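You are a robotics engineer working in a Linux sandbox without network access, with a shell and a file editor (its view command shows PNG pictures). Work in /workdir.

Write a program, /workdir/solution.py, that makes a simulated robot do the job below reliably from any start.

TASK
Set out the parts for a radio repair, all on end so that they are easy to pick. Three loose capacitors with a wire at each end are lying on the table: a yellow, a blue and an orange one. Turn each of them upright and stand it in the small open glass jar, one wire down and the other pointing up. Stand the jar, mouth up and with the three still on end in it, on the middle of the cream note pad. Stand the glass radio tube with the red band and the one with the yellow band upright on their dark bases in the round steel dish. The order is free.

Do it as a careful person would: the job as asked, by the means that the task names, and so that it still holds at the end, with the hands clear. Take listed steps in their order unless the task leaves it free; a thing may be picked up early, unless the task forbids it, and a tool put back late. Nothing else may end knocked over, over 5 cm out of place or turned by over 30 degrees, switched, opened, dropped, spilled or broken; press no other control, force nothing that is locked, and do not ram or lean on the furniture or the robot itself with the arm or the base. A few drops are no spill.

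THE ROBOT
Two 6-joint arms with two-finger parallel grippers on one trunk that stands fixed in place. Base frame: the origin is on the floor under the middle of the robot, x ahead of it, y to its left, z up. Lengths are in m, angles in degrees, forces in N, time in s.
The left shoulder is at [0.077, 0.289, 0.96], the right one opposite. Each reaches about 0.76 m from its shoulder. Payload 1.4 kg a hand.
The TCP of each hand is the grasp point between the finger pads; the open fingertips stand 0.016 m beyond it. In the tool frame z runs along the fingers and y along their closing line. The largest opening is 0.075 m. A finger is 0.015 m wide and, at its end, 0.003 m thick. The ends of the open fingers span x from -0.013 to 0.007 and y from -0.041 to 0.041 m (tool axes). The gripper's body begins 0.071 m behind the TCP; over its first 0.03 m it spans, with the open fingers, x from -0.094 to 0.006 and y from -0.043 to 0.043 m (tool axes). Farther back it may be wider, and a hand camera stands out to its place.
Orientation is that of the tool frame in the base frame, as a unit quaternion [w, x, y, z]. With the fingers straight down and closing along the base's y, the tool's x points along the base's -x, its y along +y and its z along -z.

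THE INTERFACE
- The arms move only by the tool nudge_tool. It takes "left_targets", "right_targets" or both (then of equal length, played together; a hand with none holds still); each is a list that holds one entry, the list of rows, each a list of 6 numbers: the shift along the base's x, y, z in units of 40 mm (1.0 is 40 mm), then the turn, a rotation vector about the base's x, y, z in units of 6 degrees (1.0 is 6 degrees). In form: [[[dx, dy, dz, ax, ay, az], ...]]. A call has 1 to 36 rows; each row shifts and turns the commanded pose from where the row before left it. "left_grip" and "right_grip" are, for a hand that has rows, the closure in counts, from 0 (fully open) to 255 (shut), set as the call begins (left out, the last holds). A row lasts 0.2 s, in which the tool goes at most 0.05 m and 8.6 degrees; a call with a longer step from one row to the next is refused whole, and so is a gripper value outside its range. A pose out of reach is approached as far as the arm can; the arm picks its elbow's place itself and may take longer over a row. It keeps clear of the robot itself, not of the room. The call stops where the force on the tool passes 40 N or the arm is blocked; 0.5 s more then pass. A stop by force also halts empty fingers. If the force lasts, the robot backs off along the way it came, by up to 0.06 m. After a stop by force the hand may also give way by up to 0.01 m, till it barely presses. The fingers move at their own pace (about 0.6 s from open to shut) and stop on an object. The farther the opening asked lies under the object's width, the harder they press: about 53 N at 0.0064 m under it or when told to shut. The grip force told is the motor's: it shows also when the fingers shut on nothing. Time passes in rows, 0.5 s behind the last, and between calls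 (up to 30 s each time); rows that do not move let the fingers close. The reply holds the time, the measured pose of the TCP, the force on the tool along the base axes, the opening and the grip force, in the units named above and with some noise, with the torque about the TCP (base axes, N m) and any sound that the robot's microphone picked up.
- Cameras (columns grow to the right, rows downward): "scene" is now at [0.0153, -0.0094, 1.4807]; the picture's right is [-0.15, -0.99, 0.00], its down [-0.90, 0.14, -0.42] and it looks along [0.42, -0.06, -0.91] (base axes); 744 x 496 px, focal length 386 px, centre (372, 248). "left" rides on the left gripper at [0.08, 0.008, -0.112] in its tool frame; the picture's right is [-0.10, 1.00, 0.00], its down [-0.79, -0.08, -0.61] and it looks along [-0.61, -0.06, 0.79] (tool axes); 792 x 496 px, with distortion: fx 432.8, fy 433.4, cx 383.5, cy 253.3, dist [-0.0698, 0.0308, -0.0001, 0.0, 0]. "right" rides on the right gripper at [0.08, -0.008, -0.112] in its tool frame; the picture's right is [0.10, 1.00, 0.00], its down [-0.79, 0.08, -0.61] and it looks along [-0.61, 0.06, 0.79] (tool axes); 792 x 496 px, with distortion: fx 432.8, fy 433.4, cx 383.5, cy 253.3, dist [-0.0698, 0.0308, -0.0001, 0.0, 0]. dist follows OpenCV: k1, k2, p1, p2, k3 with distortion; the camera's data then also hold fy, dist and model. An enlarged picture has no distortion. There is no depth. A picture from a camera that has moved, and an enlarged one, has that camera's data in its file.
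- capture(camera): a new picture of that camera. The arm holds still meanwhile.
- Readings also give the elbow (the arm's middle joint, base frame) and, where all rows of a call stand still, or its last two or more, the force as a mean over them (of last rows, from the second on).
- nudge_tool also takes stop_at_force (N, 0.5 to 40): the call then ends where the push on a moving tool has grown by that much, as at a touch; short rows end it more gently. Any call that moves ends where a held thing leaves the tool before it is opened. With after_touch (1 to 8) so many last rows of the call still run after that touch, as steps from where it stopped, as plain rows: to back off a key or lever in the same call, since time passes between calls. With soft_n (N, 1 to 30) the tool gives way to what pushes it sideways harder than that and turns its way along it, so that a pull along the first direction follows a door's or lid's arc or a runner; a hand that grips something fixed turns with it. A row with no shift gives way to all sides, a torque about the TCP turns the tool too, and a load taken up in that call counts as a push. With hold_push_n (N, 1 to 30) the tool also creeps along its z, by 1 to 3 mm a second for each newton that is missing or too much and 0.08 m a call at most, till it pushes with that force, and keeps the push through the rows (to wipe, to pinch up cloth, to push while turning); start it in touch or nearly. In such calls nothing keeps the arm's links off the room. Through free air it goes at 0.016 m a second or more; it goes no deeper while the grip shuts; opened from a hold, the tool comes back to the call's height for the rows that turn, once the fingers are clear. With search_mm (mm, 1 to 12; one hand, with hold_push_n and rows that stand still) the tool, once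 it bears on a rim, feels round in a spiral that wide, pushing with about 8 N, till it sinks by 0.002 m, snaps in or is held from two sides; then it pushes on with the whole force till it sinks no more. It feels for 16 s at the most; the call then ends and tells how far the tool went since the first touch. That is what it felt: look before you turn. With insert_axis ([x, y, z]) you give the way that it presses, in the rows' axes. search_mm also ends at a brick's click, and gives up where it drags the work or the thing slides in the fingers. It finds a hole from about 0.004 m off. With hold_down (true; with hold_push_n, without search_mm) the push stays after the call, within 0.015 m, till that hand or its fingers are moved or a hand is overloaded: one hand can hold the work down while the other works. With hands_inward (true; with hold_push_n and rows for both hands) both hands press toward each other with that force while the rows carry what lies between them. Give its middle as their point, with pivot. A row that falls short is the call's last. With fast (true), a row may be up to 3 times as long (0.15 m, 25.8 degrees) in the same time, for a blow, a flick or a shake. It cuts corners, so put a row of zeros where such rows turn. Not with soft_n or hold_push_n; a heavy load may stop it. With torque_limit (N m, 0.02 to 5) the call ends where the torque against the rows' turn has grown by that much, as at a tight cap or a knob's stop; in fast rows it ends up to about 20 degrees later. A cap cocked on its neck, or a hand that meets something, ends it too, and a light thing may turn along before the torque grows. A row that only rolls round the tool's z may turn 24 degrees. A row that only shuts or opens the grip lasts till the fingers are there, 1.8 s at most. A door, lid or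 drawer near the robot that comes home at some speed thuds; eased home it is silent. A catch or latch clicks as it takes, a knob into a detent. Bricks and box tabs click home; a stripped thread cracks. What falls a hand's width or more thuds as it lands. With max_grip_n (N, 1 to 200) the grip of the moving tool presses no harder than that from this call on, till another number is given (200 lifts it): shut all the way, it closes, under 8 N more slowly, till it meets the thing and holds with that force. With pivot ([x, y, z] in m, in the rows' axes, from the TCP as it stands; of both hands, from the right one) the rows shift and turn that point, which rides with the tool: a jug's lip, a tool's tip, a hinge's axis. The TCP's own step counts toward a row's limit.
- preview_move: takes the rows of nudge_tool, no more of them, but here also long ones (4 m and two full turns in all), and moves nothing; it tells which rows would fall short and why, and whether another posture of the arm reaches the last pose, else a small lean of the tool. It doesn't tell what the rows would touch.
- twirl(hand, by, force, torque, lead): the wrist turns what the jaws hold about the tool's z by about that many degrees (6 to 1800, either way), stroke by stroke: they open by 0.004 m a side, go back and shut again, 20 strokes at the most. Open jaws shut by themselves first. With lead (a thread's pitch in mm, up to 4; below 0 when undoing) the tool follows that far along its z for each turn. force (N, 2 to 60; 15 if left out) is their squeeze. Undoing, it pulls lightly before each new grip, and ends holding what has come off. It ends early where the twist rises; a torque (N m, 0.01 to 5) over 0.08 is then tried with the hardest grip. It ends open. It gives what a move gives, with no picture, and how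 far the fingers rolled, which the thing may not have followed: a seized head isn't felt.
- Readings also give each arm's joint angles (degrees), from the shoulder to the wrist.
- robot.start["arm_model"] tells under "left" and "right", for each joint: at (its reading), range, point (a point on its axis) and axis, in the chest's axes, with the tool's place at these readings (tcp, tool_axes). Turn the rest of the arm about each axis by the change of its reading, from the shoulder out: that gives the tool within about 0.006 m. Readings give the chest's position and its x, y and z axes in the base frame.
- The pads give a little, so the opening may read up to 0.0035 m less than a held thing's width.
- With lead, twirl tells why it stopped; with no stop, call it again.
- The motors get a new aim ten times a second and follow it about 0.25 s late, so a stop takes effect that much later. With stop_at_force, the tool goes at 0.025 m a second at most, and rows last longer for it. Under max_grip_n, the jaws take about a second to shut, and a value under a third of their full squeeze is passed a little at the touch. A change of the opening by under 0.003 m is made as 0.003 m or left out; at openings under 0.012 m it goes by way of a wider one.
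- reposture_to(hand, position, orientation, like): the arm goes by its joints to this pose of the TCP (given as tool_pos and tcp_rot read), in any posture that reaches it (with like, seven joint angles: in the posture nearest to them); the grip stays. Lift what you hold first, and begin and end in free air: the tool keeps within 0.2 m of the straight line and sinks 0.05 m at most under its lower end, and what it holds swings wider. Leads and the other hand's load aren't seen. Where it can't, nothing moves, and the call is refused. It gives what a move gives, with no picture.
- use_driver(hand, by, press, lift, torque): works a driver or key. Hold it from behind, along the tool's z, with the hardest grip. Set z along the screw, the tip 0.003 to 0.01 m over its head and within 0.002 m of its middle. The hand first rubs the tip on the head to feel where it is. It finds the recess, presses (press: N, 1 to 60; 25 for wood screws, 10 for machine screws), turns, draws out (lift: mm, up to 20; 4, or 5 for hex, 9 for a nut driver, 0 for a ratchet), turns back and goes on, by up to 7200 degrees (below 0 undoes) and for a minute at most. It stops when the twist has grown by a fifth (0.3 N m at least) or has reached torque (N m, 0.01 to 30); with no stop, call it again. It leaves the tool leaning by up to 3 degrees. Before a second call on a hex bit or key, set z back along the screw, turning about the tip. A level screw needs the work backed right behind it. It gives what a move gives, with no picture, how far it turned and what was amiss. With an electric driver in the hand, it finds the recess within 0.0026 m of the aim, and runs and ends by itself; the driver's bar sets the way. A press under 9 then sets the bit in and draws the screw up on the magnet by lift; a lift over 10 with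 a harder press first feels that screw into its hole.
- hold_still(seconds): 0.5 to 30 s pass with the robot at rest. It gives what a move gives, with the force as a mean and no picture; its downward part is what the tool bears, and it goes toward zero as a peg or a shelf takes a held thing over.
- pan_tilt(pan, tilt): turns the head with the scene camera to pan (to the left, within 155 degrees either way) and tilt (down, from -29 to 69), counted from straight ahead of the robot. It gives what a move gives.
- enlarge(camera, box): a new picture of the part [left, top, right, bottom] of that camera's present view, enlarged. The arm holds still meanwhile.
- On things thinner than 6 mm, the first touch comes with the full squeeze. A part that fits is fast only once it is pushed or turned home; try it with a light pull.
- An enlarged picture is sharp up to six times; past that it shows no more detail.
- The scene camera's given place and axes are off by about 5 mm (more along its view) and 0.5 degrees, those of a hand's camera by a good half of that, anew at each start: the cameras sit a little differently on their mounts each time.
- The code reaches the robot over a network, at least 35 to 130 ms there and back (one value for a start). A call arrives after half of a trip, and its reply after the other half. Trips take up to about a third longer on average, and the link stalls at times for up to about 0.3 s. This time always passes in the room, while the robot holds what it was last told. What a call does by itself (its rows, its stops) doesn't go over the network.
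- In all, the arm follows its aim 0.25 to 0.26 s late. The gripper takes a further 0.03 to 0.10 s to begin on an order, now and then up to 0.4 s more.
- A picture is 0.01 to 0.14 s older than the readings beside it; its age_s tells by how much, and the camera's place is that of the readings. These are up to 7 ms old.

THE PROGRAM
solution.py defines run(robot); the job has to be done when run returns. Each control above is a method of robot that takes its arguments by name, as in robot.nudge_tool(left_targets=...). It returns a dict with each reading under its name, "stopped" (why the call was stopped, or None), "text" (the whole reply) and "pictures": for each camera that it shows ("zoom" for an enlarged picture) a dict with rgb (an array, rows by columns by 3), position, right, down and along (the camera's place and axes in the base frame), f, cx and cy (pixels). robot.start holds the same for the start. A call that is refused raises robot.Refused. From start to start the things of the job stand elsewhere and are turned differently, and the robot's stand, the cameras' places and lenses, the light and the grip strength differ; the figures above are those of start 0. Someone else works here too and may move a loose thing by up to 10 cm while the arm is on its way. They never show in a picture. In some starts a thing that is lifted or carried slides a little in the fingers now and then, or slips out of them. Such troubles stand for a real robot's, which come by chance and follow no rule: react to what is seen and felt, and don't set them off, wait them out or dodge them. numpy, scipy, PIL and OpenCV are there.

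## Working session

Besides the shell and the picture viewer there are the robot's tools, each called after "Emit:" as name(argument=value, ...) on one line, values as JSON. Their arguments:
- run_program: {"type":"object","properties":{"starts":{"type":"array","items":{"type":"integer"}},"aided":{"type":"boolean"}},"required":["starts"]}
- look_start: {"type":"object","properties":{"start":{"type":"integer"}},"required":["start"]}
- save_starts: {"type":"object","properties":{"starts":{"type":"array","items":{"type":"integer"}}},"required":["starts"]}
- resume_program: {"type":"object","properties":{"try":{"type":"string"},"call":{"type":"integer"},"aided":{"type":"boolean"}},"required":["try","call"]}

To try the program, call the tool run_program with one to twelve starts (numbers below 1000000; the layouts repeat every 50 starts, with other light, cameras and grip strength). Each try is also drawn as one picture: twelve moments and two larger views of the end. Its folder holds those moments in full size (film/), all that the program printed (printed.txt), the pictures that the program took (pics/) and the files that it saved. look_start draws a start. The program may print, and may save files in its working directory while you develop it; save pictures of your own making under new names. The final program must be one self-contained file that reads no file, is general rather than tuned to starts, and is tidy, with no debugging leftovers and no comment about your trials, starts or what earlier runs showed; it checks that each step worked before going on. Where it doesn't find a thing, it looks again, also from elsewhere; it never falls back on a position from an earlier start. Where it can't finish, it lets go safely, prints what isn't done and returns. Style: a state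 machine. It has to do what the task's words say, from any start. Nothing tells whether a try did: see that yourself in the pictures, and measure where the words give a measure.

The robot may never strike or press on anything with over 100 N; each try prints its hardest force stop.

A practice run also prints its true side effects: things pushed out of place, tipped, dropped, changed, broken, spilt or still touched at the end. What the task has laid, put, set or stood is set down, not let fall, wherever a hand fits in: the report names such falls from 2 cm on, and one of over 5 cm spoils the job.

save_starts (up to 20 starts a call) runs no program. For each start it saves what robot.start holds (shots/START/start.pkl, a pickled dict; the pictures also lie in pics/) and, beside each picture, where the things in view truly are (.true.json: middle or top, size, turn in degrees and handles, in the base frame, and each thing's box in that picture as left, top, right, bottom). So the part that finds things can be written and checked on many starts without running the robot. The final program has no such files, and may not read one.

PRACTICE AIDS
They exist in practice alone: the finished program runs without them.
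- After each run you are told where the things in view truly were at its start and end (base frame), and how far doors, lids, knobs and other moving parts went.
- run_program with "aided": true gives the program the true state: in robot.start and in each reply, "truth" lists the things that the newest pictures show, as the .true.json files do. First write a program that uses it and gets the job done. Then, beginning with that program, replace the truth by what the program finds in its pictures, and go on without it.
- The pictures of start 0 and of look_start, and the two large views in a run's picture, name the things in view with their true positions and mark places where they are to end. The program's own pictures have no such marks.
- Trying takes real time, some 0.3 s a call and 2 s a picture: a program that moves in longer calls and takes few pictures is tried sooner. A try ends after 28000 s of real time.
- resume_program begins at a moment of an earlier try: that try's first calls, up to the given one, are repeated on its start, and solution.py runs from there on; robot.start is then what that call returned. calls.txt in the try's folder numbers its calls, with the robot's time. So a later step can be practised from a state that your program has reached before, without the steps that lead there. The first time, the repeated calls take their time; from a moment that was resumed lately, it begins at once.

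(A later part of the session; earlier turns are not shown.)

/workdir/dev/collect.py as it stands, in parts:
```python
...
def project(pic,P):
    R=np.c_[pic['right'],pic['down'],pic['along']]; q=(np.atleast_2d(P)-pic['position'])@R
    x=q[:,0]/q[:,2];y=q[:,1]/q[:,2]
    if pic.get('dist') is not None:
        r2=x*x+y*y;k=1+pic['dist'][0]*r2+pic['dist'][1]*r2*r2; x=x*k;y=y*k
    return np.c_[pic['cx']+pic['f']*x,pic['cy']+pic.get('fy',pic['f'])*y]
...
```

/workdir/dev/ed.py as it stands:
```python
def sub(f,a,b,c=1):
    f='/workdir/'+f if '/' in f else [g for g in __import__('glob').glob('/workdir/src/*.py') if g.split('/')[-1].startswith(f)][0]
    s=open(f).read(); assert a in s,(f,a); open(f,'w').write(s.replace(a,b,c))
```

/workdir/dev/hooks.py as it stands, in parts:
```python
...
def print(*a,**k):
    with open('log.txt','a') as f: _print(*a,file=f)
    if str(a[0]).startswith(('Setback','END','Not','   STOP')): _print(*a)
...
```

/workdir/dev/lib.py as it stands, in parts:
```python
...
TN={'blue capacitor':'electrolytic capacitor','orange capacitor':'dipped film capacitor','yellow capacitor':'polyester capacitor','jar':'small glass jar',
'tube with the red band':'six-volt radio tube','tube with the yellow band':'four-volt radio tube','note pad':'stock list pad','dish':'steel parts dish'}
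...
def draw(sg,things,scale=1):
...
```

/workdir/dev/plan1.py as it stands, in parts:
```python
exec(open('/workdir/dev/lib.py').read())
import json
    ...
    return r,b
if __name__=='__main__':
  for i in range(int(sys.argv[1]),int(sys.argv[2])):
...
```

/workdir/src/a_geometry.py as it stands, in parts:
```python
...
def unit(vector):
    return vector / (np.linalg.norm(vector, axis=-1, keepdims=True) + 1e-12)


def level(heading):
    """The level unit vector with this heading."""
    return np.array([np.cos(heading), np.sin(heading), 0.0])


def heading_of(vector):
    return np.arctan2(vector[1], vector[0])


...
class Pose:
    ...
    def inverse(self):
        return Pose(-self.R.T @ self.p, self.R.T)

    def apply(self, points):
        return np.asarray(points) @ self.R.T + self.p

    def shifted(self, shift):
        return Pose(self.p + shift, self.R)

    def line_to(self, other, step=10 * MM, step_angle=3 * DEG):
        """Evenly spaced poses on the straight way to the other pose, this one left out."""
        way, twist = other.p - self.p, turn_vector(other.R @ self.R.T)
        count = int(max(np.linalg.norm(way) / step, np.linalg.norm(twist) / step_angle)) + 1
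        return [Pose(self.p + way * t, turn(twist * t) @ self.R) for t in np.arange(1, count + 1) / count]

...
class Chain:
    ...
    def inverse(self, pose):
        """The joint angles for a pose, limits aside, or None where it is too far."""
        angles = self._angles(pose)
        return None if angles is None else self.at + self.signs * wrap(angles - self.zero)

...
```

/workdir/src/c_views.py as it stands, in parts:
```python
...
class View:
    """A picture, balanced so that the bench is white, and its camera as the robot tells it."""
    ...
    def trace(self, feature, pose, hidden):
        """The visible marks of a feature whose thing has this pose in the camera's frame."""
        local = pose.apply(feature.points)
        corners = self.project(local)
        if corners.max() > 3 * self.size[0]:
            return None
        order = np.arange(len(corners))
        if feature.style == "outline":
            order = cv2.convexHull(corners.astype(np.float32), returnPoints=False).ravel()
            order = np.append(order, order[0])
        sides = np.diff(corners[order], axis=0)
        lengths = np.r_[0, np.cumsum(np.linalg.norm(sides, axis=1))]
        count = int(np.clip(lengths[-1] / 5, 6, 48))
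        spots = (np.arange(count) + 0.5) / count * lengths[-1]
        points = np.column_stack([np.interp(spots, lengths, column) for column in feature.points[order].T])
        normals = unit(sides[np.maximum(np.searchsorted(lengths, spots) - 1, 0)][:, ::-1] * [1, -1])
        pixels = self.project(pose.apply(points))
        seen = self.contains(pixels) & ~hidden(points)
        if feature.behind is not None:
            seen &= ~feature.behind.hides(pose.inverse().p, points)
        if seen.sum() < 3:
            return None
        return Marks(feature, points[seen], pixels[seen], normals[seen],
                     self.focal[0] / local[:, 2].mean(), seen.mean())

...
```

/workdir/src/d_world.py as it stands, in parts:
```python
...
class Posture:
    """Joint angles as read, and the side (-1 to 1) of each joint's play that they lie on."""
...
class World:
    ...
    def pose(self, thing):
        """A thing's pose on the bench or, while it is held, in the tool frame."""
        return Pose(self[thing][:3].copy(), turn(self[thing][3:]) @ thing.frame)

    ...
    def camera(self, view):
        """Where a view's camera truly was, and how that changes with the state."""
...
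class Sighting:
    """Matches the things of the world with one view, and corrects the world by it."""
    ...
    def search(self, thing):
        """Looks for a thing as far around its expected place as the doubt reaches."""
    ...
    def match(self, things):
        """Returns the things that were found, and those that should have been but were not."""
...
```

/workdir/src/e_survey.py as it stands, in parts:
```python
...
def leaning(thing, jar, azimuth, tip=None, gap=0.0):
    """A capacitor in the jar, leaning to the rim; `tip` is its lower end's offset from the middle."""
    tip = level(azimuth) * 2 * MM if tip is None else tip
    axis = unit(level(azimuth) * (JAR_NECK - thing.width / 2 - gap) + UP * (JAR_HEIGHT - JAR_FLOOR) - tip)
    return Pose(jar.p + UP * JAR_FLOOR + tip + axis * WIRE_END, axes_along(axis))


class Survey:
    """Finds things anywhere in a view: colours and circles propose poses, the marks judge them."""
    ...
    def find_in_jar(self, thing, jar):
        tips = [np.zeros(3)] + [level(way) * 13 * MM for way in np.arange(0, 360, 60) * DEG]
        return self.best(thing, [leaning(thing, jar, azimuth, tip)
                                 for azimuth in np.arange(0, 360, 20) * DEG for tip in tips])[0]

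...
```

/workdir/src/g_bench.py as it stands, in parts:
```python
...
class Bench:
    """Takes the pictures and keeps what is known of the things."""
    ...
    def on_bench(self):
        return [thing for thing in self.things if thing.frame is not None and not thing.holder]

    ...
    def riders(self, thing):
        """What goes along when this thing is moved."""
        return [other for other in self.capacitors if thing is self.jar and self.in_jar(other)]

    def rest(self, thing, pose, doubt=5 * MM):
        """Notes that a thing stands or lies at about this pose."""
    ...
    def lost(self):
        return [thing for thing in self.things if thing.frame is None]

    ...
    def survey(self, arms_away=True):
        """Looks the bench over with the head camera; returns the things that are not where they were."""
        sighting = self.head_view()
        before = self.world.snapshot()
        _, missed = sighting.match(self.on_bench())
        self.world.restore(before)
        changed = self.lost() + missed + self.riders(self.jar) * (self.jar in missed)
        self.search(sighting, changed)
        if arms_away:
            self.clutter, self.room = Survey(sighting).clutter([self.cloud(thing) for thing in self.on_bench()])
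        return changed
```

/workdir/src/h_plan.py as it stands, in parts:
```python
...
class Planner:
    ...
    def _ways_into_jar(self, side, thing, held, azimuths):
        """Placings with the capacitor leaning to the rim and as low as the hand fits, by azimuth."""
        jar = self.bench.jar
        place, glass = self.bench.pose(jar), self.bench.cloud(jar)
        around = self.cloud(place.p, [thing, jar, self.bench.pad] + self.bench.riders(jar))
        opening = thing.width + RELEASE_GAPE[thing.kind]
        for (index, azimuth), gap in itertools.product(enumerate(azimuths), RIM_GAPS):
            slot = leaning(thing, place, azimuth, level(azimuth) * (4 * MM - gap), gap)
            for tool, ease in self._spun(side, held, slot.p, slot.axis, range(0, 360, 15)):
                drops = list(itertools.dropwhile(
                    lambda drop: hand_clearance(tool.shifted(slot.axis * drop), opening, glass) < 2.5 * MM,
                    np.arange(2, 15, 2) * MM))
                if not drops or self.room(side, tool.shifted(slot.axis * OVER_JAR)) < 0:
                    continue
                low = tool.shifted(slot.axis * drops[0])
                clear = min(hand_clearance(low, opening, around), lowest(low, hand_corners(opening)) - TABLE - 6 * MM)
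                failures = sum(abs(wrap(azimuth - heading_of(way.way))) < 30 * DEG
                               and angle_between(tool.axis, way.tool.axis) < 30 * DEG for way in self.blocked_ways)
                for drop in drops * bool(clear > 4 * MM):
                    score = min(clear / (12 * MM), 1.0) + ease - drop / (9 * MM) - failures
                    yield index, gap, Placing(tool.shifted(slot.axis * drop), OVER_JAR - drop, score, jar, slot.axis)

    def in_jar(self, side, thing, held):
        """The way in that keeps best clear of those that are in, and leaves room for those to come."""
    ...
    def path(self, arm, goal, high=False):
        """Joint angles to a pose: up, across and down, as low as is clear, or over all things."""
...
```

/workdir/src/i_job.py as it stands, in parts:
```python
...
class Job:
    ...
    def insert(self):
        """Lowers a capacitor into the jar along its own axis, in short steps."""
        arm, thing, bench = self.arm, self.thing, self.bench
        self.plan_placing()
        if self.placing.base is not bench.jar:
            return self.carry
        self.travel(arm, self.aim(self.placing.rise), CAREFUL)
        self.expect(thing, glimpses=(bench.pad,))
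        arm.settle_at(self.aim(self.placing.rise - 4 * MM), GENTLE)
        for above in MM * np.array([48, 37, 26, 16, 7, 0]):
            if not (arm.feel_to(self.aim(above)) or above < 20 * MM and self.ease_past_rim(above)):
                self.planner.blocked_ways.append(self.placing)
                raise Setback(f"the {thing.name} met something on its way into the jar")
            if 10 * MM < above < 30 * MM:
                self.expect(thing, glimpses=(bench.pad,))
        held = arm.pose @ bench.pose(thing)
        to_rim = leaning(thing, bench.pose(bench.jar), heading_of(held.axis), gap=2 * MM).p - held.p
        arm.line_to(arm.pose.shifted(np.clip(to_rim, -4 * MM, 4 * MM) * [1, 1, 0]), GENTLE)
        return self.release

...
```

View /workdir/v.png

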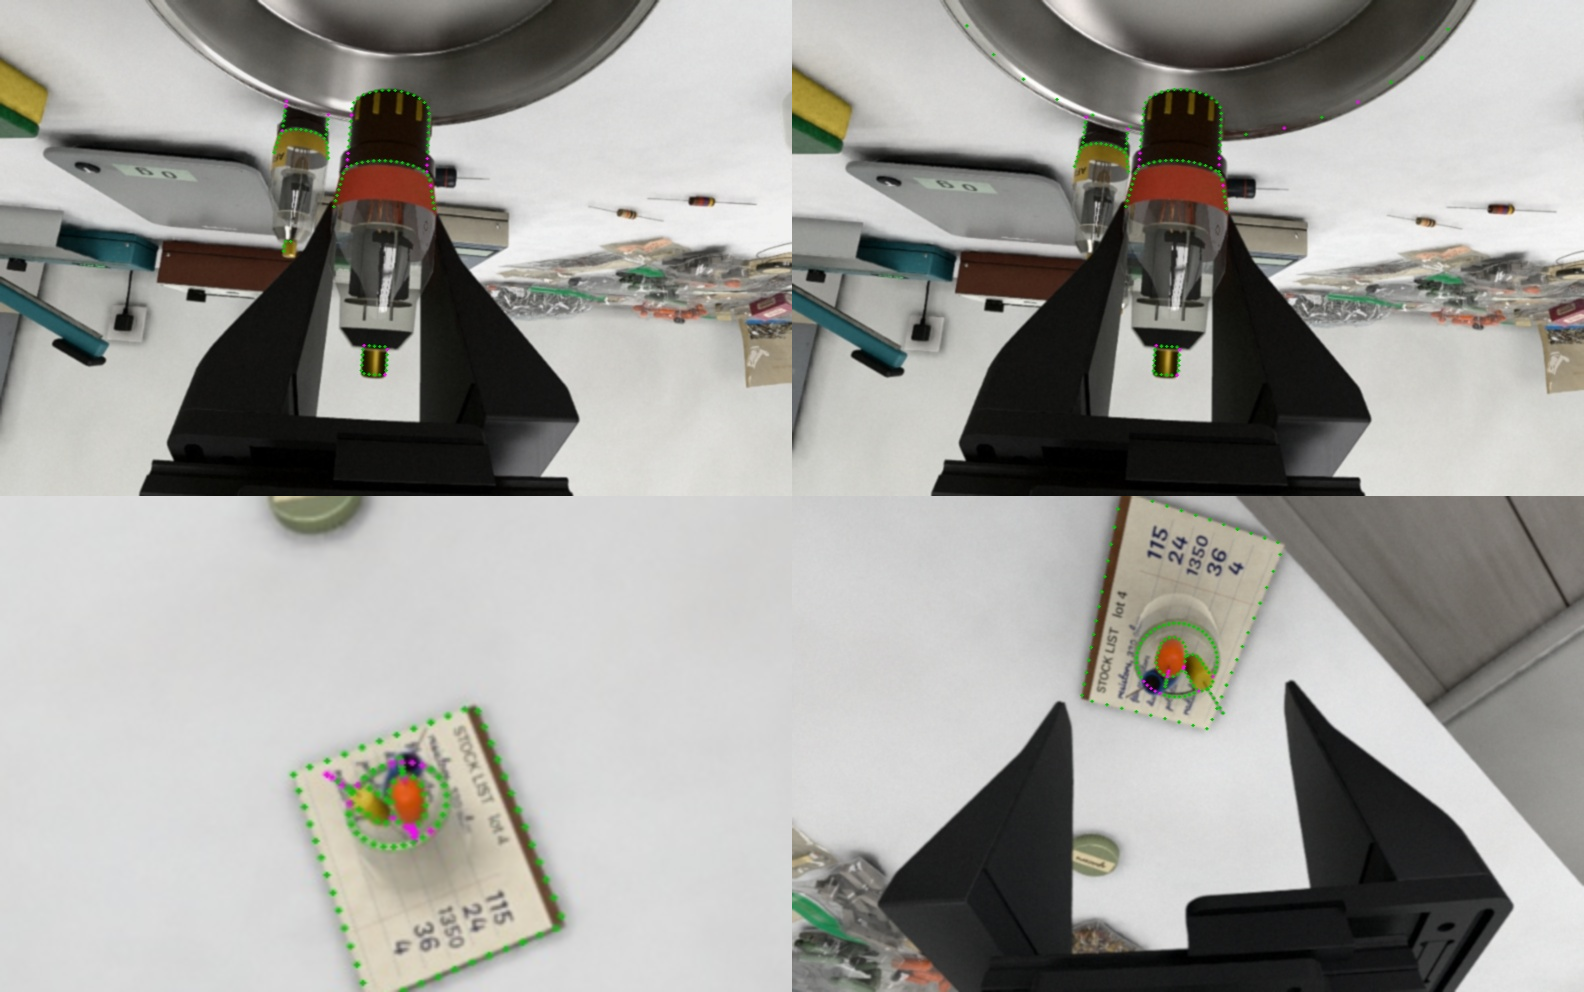

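```bash
cd /workdir; cat > /tmp/e4.py <<'E'
import sys; sys.path.insert(0,'/workdir/dev')
from ed import sub
sub('c','''        if corners.max() > 3 * self.size[0]:
            return None
        order = np.arange(len(corners))
        if feature.style == "outline":
            order = cv2.convexHull(corners.astype(np.float32), returnPoints=False).ravel()
            order = np.append(order, order[0])
        sides = np.diff(corners[order], axis=0)
        lengths = np.r_[0, np.cumsum(np.linalg.norm(sides, axis=1))]
        count = int(np.clip(lengths[-1] / 5, 6, 48))
''','''        order = np.arange(len(corners))
        if feature.style == "outline":
            if corners.max() > 1.5 * self.size[0]:
                return None
            order = cv2.convexHull(corners.astype(np.float32), returnPoints=False).ravel()
            order = np.append(order, order[0])
        sides = np.diff(corners[order], axis=0)
        lengths = np.r_[0, np.cumsum(np.linalg.norm(sides, axis=1))]
        count = int(np.clip(lengths[-1] / 5, 6, 48))
        if feature.style != "outline":
            lengths = order
''')
sub('e','''    tip = level(azimuth) * 2 * MM if tip is None else tip
    axis = unit(level(azimuth) * (JAR_NECK - thing.width / 2 - gap) + UP * (JAR_HEIGHT - JAR_FLOOR) - tip)''','''    at_rim = level(azimuth) * (JAR_NECK - thing.width / 2 - gap)
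    tip = at_rim - level(azimuth) * 5.5 * MM if tip is None else tip
    axis = unit(at_rim + UP * (JAR_HEIGHT - JAR_FLOOR) - tip)''')
sub('h','leaning(thing, place, azimuth, level(azimuth) * (4 * MM - gap), gap)','leaning(thing, place, azimuth, gap=gap)')
sub('i','''        held = arm.pose @ bench.pose(thing)
        to_rim = leaning(thing, bench.pose(bench.jar), heading_of(held.axis), gap=2 * MM).p - held.p
        arm.line_to(arm.pose.shifted(np.clip(to_rim, -4 * MM, 4 * MM) * [1, 1, 0]), GENTLE)
''','''        held, azimuth = arm.pose @ bench.pose(thing), heading_of(self.placing.way)
        slot = leaning(thing, bench.pose(bench.jar), azimuth, gap=1.5 * MM)
        to_rim = slot.p + slot.axis * (held.p[2] - slot.p[2]) - held.p
        arm.line_to(arm.pose.shifted(level(azimuth) * np.clip(to_rim @ level(azimuth), 0, 6 * MM)), GENTLE)
''')
sub('g','''        self.search(sighting, changed)
''','''        in_jar = {thing: self.pose(thing) for thing in self.riders(self.jar) if self.jar not in missed}
        self.search(sighting, changed)
        for thing in set(in_jar) & set(self.lost()):
            self.rest(thing, in_jar[thing])
''')
E
python /tmp/e4.py; cat > dev/jar1.py <<'E'
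exec(open('/workdir/dev/lib.py').read())
class R: pass
def load(f):
    d=pickle.load(open(f,'rb')); r=R(); r.start=d['start']; b=Bench(r); w=b.world
    w.x,w.P,w.last_q=d['x'].copy(),d['P'].copy(),d['last']
    for t,(fr,h) in zip(b.things,d['things']): t.frame,t.holder=fr,h
    v=View(d['pic'],d['white']); v.side,v.width,v.posture=d['side'],d['width'],Posture(d['q'],d['play'])
    return b,Sighting(w,v),d['T']
def errs(b,T):
    j=np.array(T[TN['jar']]['centre'])-[0,0,.026]; o=[]
    for t in b.riders(b.jar):
        c=np.array(T[TN[t.name]]['centre'])-j; p=b.pose(t); e=(p.p-b.pose(b.jar).p-c)*1e3
        o.append((t.colour[0],np.hypot(*e[:2]),np.degrees(np.arccos(abs(p.axis[2]))),np.degrees(np.arccos(min(1,(c[2]-.0042)/.0465)))))
    return o
def now(b,sg):
    _,missed=sg.match(b.on_bench())
    for t in b.riders(b.jar):
        p=Survey(sg).find_in_jar(t,b.pose(b.jar)) if t in missed else None
        if p is not None: b.rest(t,p)
    return sg.match(b.on_bench())
if __name__=='__main__':
    exec(open('dev/jar_try.py').read())
    ims=[]; E=[]; t0=time.time()
    for f in sorted(glob.glob(sys.argv[1]+'/st/*.pkl')):
        b,sg,T=load(f)
        if not b.riders(b.jar): continue
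        fo,mi=globals()[sys.argv[2]](b,sg); e=errs(b,T); E+=e
        c=sg.view.project(sg.camera.inverse().apply(b.pose(b.jar).p+UP*.05)).astype(int); im=draw(sg,b.riders(b.jar),2)
        im=cv2.getRectSubPix(im,(240,240),(float(c[0]*2),float(c[1]*2)))
        cv2.putText(im,f.split('start')[1].replace('/st/',' ')[:-4]+' '+''.join(t.colour[0] for t in mi),(2,12),0,.4,(0,0,255))
        for k,x in enumerate(e): cv2.putText(im,'%s %.1f %.0f/%.0f'%x,(2,200+14*k),0,.42,(0,0,255))
        ims.append(im)
    E=np.array([x[1:] for x in E]); print(len(E),'xy',np.percentile(E[:,0],[50,75,90,100]),'lean err',np.percentile(abs(E[:,1]-E[:,2]),[50,75,90,100]),'t',(time.time()-t0)/len(ims))
    ims+=[ims[0]*0]*(-len(ims)%8); cv2.imwrite('v.png',np.vstack([np.hstack(ims[i:i+8]) for i in range(0,len(ims),8)]))
E
touch dev/jar_try.py; export OMP_NUM_THREADS=1 OPENBLAS_NUM_THREADS=1; python dev/jar1.py 'runs/017*' now
```

```text
72 xy [0.9 1.6 3.4 9. ] lean err [ 2.8  6.9 13.  19.1] t 0.23771017789840698
```

View /workdir/v.png

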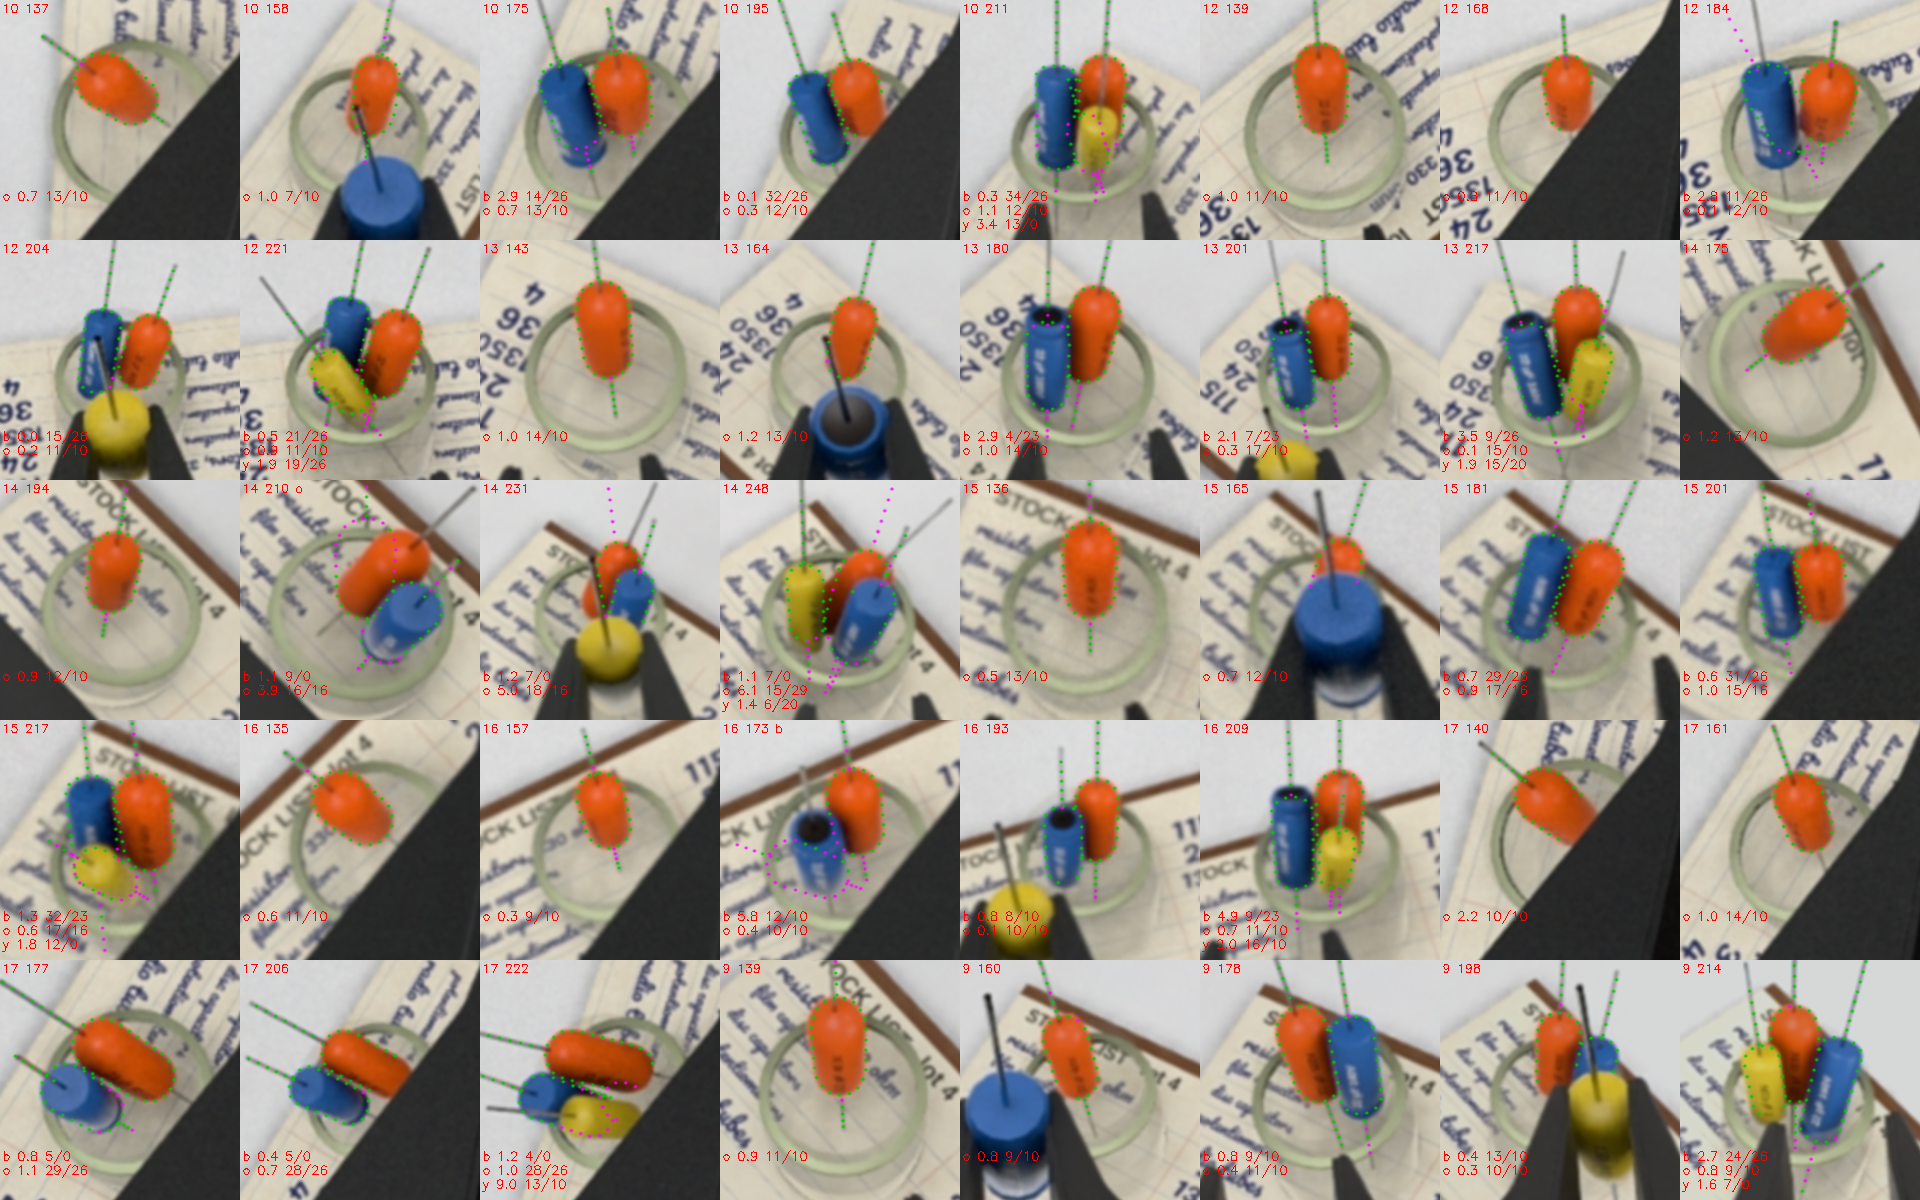

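```bash
cd /workdir && ls -la . src dev && wc -l src/*.py && cat dev/stub.py dev/lib.py dev/hooks.py dev/ed.py
```

```text
.:
total 5460
drwxr-xr-x  8 agent agent    4096 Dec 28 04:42 .
drwxr-xr-x 22 root  root     4096 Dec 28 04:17 ..
-rw-r--r--  1 agent agent     958 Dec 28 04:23 chk1.py
drwxr-xr-x  2 agent agent    4096 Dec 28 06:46 dev
-rw-r--r--  1 agent agent   85022 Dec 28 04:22 lay_a.png
-rw-r--r--  1 agent agent   85299 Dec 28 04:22 lay_b.png
drwxr-xr-x  2 agent agent    4096 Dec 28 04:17 pics
drwxr-xr-x 54 agent agent    4096 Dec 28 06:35 runs
drwxr-xr-x 32 agent agent    4096 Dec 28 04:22 shots
-rw-r--r--  1 agent agent      84 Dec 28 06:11 solution.py
drwxr-xr-x  2 agent agent    4096 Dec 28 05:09 src
drwxr-xr-x  3 agent agent    4096 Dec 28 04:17 start0
-rw-r--r--  1 agent agent    1580 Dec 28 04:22 tools_layout.py
-rw-r--r--  1 agent agent 3217788 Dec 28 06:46 v.png
-rw-r--r--  1 agent agent 2152458 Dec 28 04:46 v1.png

dev:
total 3940
drwxr-xr-x 2 agent agent    4096 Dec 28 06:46 .
drwxr-xr-x 8 agent agent    4096 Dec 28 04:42 ..
-rw-r--r-- 1 agent agent    4122 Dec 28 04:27 base.py
-rw-r--r-- 1 agent agent 3849950 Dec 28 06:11 body.pkl
-rw-r--r-- 1 agent agent     661 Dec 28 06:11 body.py
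-rw-r--r-- 1 agent agent    1081 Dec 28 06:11 body2.py
-rw-r--r-- 1 agent agent    1661 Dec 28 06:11 body3.py
-rw-r--r-- 1 agent agent    5218 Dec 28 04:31 calib.py
-rw-r--r-- 1 agent agent    2120 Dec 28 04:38 col.py
-rw-r--r-- 1 agent agent    6122 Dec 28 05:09 collect.py
-rw-r--r-- 1 agent agent     560 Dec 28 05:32 crop.py
-rw-r--r-- 1 agent agent     231 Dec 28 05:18 ed.py
-rw-r--r-- 1 agent agent    1936 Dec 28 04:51 fing.py
-rw-r--r-- 1 agent agent    2023 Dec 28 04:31 fit1.py
-rw-r--r-- 1 agent agent     992 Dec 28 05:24 fr2.py
-rw-r--r-- 1 agent agent    1055 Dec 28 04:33 fric.py
-rw-r--r-- 1 agent agent    5688 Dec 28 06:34 hooks.py
-rw-r--r-- 1 agent agent    1289 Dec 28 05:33 injar.py
-rw-r--r-- 1 agent agent    2012 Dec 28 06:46 jar1.py
-rw-r--r-- 1 agent agent       0 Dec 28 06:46 jar_try.py
-rw-r--r-- 1 agent agent    1537 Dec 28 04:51 lib.py
-rw-r--r-- 1 agent agent     603 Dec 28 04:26 mont.py
-rw-r--r-- 1 agent agent    2089 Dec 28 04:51 off1.py
-rw-r--r-- 1 agent agent    1437 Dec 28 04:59 off10.py
-rw-r--r-- 1 agent agent    1288 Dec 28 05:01 off11.py
-rw-r--r-- 1 agent agent     636 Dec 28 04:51 off2.py
-rw-r--r-- 1 agent agent    1789 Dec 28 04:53 off3.py
-rw-r--r-- 1 agent agent    1975 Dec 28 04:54 off4.py
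-rw-r--r-- 1 agent agent     496 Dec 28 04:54 off5.py
-rw-r--r-- 1 agent agent    2588 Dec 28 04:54 off6.py
-rw-r--r-- 1 agent agent    1053 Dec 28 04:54 off7.py
-rw-r--r-- 1 agent agent     914 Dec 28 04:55 off8.py
-rw-r--r-- 1 agent agent    1157 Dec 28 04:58 off9.py
-rw-r--r-- 1 agent agent    3201 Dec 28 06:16 plan1.py
-rw-r--r-- 1 agent agent     907 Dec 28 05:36 plan2.py
-rw-r--r-- 1 agent agent     531 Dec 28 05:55 q1.py
-rw-r--r-- 1 agent agent    1238 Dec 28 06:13 rim.py
-rw-r--r-- 1 agent agent      84 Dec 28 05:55 stub.py
-rw-r--r-- 1 agent agent     846 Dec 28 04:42 t1.py
-rw-r--r-- 1 agent agent    1574 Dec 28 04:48 t2.py
-rw-r--r-- 1 agent agent    1064 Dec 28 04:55 t3.py
-rw-r--r-- 1 agent agent    1456 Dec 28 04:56 t4.py
-rw-r--r-- 1 agent agent     643 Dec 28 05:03 t5.py

src:
total 124
drwxr-xr-x 2 agent agent  4096 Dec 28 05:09 .
drwxr-xr-x 8 agent agent  4096 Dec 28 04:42 ..
-rw-r--r-- 1 agent agent  8710 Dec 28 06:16 a_geometry.py
-rw-r--r-- 1 agent agent  5918 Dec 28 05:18 b_shapes.py
-rw-r--r-- 1 agent agent  7060 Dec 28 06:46 c_views.py
-rw-r--r-- 1 agent agent 14317 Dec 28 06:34 d_world.py
-rw-r--r-- 1 agent agent  9701 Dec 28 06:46 e_survey.py
-rw-r--r-- 1 agent agent  5542 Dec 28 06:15 f_arm.py
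-rw-r--r-- 1 agent agent  6697 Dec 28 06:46 g_bench.py
-rw-r--r-- 1 agent agent 20494 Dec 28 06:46 h_plan.py
-rw-r--r-- 1 agent agent 17043 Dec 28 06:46 i_job.py
  218 src/a_geometry.py
  143 src/b_shapes.py
  144 src/c_views.py
  304 src/d_world.py
  179 src/e_survey.py
  120 src/f_arm.py
  145 src/g_bench.py
  389 src/h_plan.py
  370 src/i_job.py
 2012 total
exec(open('/workdir/dev/lib.py').read())
exec(open('/workdir/dev/hooks.py').read())
import glob,pickle,sys,time
for f in sorted(glob.glob('/workdir/src/*.py')): exec(compile(open(f).read(),f,'exec'))
np.set_printoptions(suppress=True,linewidth=200,precision=1)
TN={'blue capacitor':'electrolytic capacitor','orange capacitor':'dipped film capacitor','yellow capacitor':'polyester capacitor','jar':'small glass jar',
'tube with the red band':'six-volt radio tube','tube with the yellow band':'four-volt radio tube','note pad':'stock list pad','dish':'steel parts dish'}
def true_pose(th,T):
    t=T[TN[th.name]]; c=np.array(t['centre']); a=np.radians(t['yaw'])
    if th.kind=='capacitor': return Pose(np.r_[c[:2],TABLE+th.width/2],axes_along(level(a),UP))
    return Pose(np.r_[c[:2],TABLE],turn(UP*a))
def tool_read(r,h): return Pose(np.array(r[h+'_tool_pos']),Rotation.from_quat(np.roll(r[h+'_tcp_rot'],-1)).as_matrix())
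def cam_of(p): return pose_from(p['position'],p['right'],p['down'],p['along'])
def draw(sg,things,scale=1):
    im=np.clip(sg.view.rgb*215,0,255).astype(np.uint8)[...,::-1].copy(); im=cv2.resize(im,None,fx=scale,fy=scale,interpolation=cv2.INTER_CUBIC)
    for th in things:
        if th is not None and (th.frame is None or (th.holder and th.holder!=sg.view.side)): continue
        if th is None and not sg.view.side: continue
        for m in sg.marks(th,sg._placed(th)[0]):
            o,f=sg.view.offsets(m,np.zeros(2),3)
            for u,ok in zip(m.pixels,f): cv2.circle(im,tuple(np.round(((u+.5)*scale-.5)*8).astype(int)),8,(0,200,0) if ok else (255,0,255),-1,cv2.LINE_AA,3)
    return im
# debug wrapper: logs states, looks and errors against the truth (aided runs)
import os,traceback
class Spy:
    def __init__(s,r): s.r=r; s.start=r.start; s.Refused=r.Refused; s.T={}; s.n=0; s.t=0; s.fresh=set(); s.note(r.start); s.log=[]; s.tm={}
    def note(s,rep):
        if rep.get('truth'):
            s.T.update({t['name']:t for t in rep['truth']}); s.fresh={t['name'] for t in rep['truth']}
        s.t=rep.get('t',s.t)
    def __getattr__(s,name):
        f=getattr(s.r,name)
        def g(**k):
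            s.n+=1; t0=time.time(); rep=f(**k); s.tm[name]=s.tm.get(name,0)+time.time()-t0; s.note(rep)
            if rep.get('stopped'): print('   STOP call',s.n,rep['stopped'][:80],rep['left_width'],rep['right_width'])
            for line in rep.get('text','').split('\n'):
                if 'sound' in line.lower() or 'heard' in line.lower(): print('   call',s.n,line[:200])
            s.last=rep
            s.log.append((s.n,name,{a:b for a,b in k.items()},{a:b for a,b in rep.items() if a not in('pictures','text')}))
            return rep
        return g
CENTRE={'tube with the red band':.042,'tube with the yellow band':.047,'jar':.026,'note pad':.002,'dish':.021}
def short(t): return 'fing' if t is None else {'capacitor':'c','tube':'t'}.get(t.kind,'')+(t.colour[0].upper() if t.kind in('capacitor','tube') else t.kind)
def err_of(job,th,sg=None):
    spy=job.robot
    if th is None or th.frame is None or TN[th.name] not in spy.fresh: return ''
    t=spy.T[TN[th.name]]; p=job.world.pose(th)
    if th.holder: p=(sg.tool if sg is not None and sg.view.side else job.arms[th.holder].pose)@p
    e=(p.apply(UP*CENTRE.get(th.name,0))-t['centre'])*1e3
    return '(%.1f %.1f %.1f'%tuple(e)+(' tilt %.0f/%s'%(np.degrees(np.arccos(abs(p.axis[2]))),t.get('tilt')) if th.holder or job.bench.in_jar(th) else '')+')'
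_print=print
def print(*a,**k):
    with open('log.txt','a') as f: _print(*a,file=f)
    if str(a[0]).startswith(('Setback','END','Not','   STOP')): _print(*a)
def report(spy):
    T=spy.T; c=lambda n: np.array(T[TN[n]]['centre'])*1e3
    try:
        o='END jar-pad %s'%(c('jar')-c('note pad'))+' caps '+' '.join('%s/%s'%(c(k+' capacitor')-c('jar')+[0,0,26],T[TN[k+' capacitor']]['tilt']) for k in('orange','blue','yellow'))
        o+=' tubes '+' '.join('%s/%s'%(c('tube with the %s band'%k)-c('dish'),T[TN['tube with the %s band'%k]]['tilt']) for k in('red','yellow')); print(o.replace('.',''))
    except KeyError: pass
def run(robot):
    spy=Spy(robot); job=Job(spy); os.makedirs('ov',exist_ok=True); t0=time.time(); views=[]
    om=Sighting.match
    def match(sg,things):
        f,m=om(sg,things)
        cv2.imwrite('ov/%03d_%s.jpg'%(spy.n,sg.view.side or 'head'),draw(sg,things or job.bench.things))
        if sg.view.side:
            focus=[job.thing]+([job.placing.base] if job.placing and job.placing.base else []) if job.thing else []
            print('   %d look %s found %s%s%s %s'%(spy.n,sg.view.side[0],','.join(short(t) for t in f),' MISSED '+','.join(short(t) for t in m) if m else '',' surprise %.0f'%sg.surprise if sg.surprise>15 else '',' '.join(short(t)+err_of(job,t,sg) for t in focus)))
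        return f,m
    Sighting.match=match
    osv=Bench.survey
    def survey(b,*a,**k):
        ch=osv(b,*a,**k); print('   %d survey changed %s lost %s'%(spy.n,[short(t) for t in ch],[short(t) for t in b.things if t.frame is None]),' '.join(short(t)+err_of(job,t) for t in ch if t.frame is not None)); return ch
    Bench.survey=survey
    ofl=Arm.feel_to
    def feel(a,pose,*k):
        r=ofl(a,pose,*k); print('     feel',spy.n,(a.pose.p-pose.p)*1e3); return r
    Arm.feel_to=feel
    otd=Arm.touch_down
    def touch(a,pose,**k):
        otd(a,pose,**k); print('     touch',spy.n,(a.pose.p-pose.p)*1e3)
    Arm.touch_down=touch
    ohv=Bench.hand_view
    def hv(b,arm,wanted=()):
        sg=ohv(b,arm,wanted)
        if sys._getframe(1).f_code.co_name=='look_into_jar':
            v=sg.view; os.makedirs('st',exist_ok=True)
            pickle.dump(dict(x=b.world.x,P=b.world.P,last=b.world.last_q,things=[(t.frame,t.holder) for t in b.things],pic=spy.last['pictures'][arm.side],white=white_of(b.samples[arm.side]),side=v.side,width=v.width,q=v.posture.q,play=v.posture.play,T=spy.T,start={k:(x if k!='pictures' else {c:{a:y for a,y in p.items() if a!='rgb'} for c,p in x.items()}) for k,x in spy.start.items()}),open('st/%03d.pkl'%spy.n,'wb'))
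        return sg
    Bench.hand_view=hv
    opp=job.plan_placing
    def pp():
        opp(); P=job.placing; print('     plan',P.base and P.base.name,'h%.0f az%.0f rise%.0f s%.1f'%(heading_of(P.tool.axis)/DEG,heading_of(P.way)/DEG,P.rise*1e3,P.score))
    job.plan_placing=pp
    job.MOST_SETBACKS=7
    for name in STATES:
        def wrapd(fn,name=name):
            def g(*a):
                if name not in('survey',): print('%d t=%.0f %s'%(spy.n,spy.t,name),*(([short(job.thing),job.grasp.side,'direct' if job.direct else 'DETOUR','h%.0f t%.0f l%.0f'%(job.grasp.heading/DEG,job.grasp.tilt/DEG,job.grasp.lean/DEG)] if name=='approach' else ['w %.1f'%(job.arm.width*1e3)] if name=='carry' else [])))
                return fn(*a)
            return g
        if hasattr(job,name): setattr(job,name,wrapd(getattr(job,name)))
    try: job.run()
    except Exception: traceback.print_exc(file=sys.stdout)
    report(spy)
    print('END calls',spy.n,'t',spy.t,'real %.0f'%(time.time()-t0),{k:round(v) for k,v in spy.tm.items()})
    pickle.dump(spy.log,open('calls.pkl','wb'))
STATES=['prepare','survey','calibrate','choose','approach','take','carry','set_down','insert','release','recover','finish','search','withdraw','look_anew','put_back','ease_past_rim']
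STATES.remove('choose')
def sub(f,a,b,c=1):
    f='/workdir/'+f if '/' in f else [g for g in __import__('glob').glob('/workdir/src/*.py') if g.split('/')[-1].startswith(f)][0]
    s=open(f).read(); assert a in s,(f,a); open(f,'w').write(s.replace(a,b,c))
```

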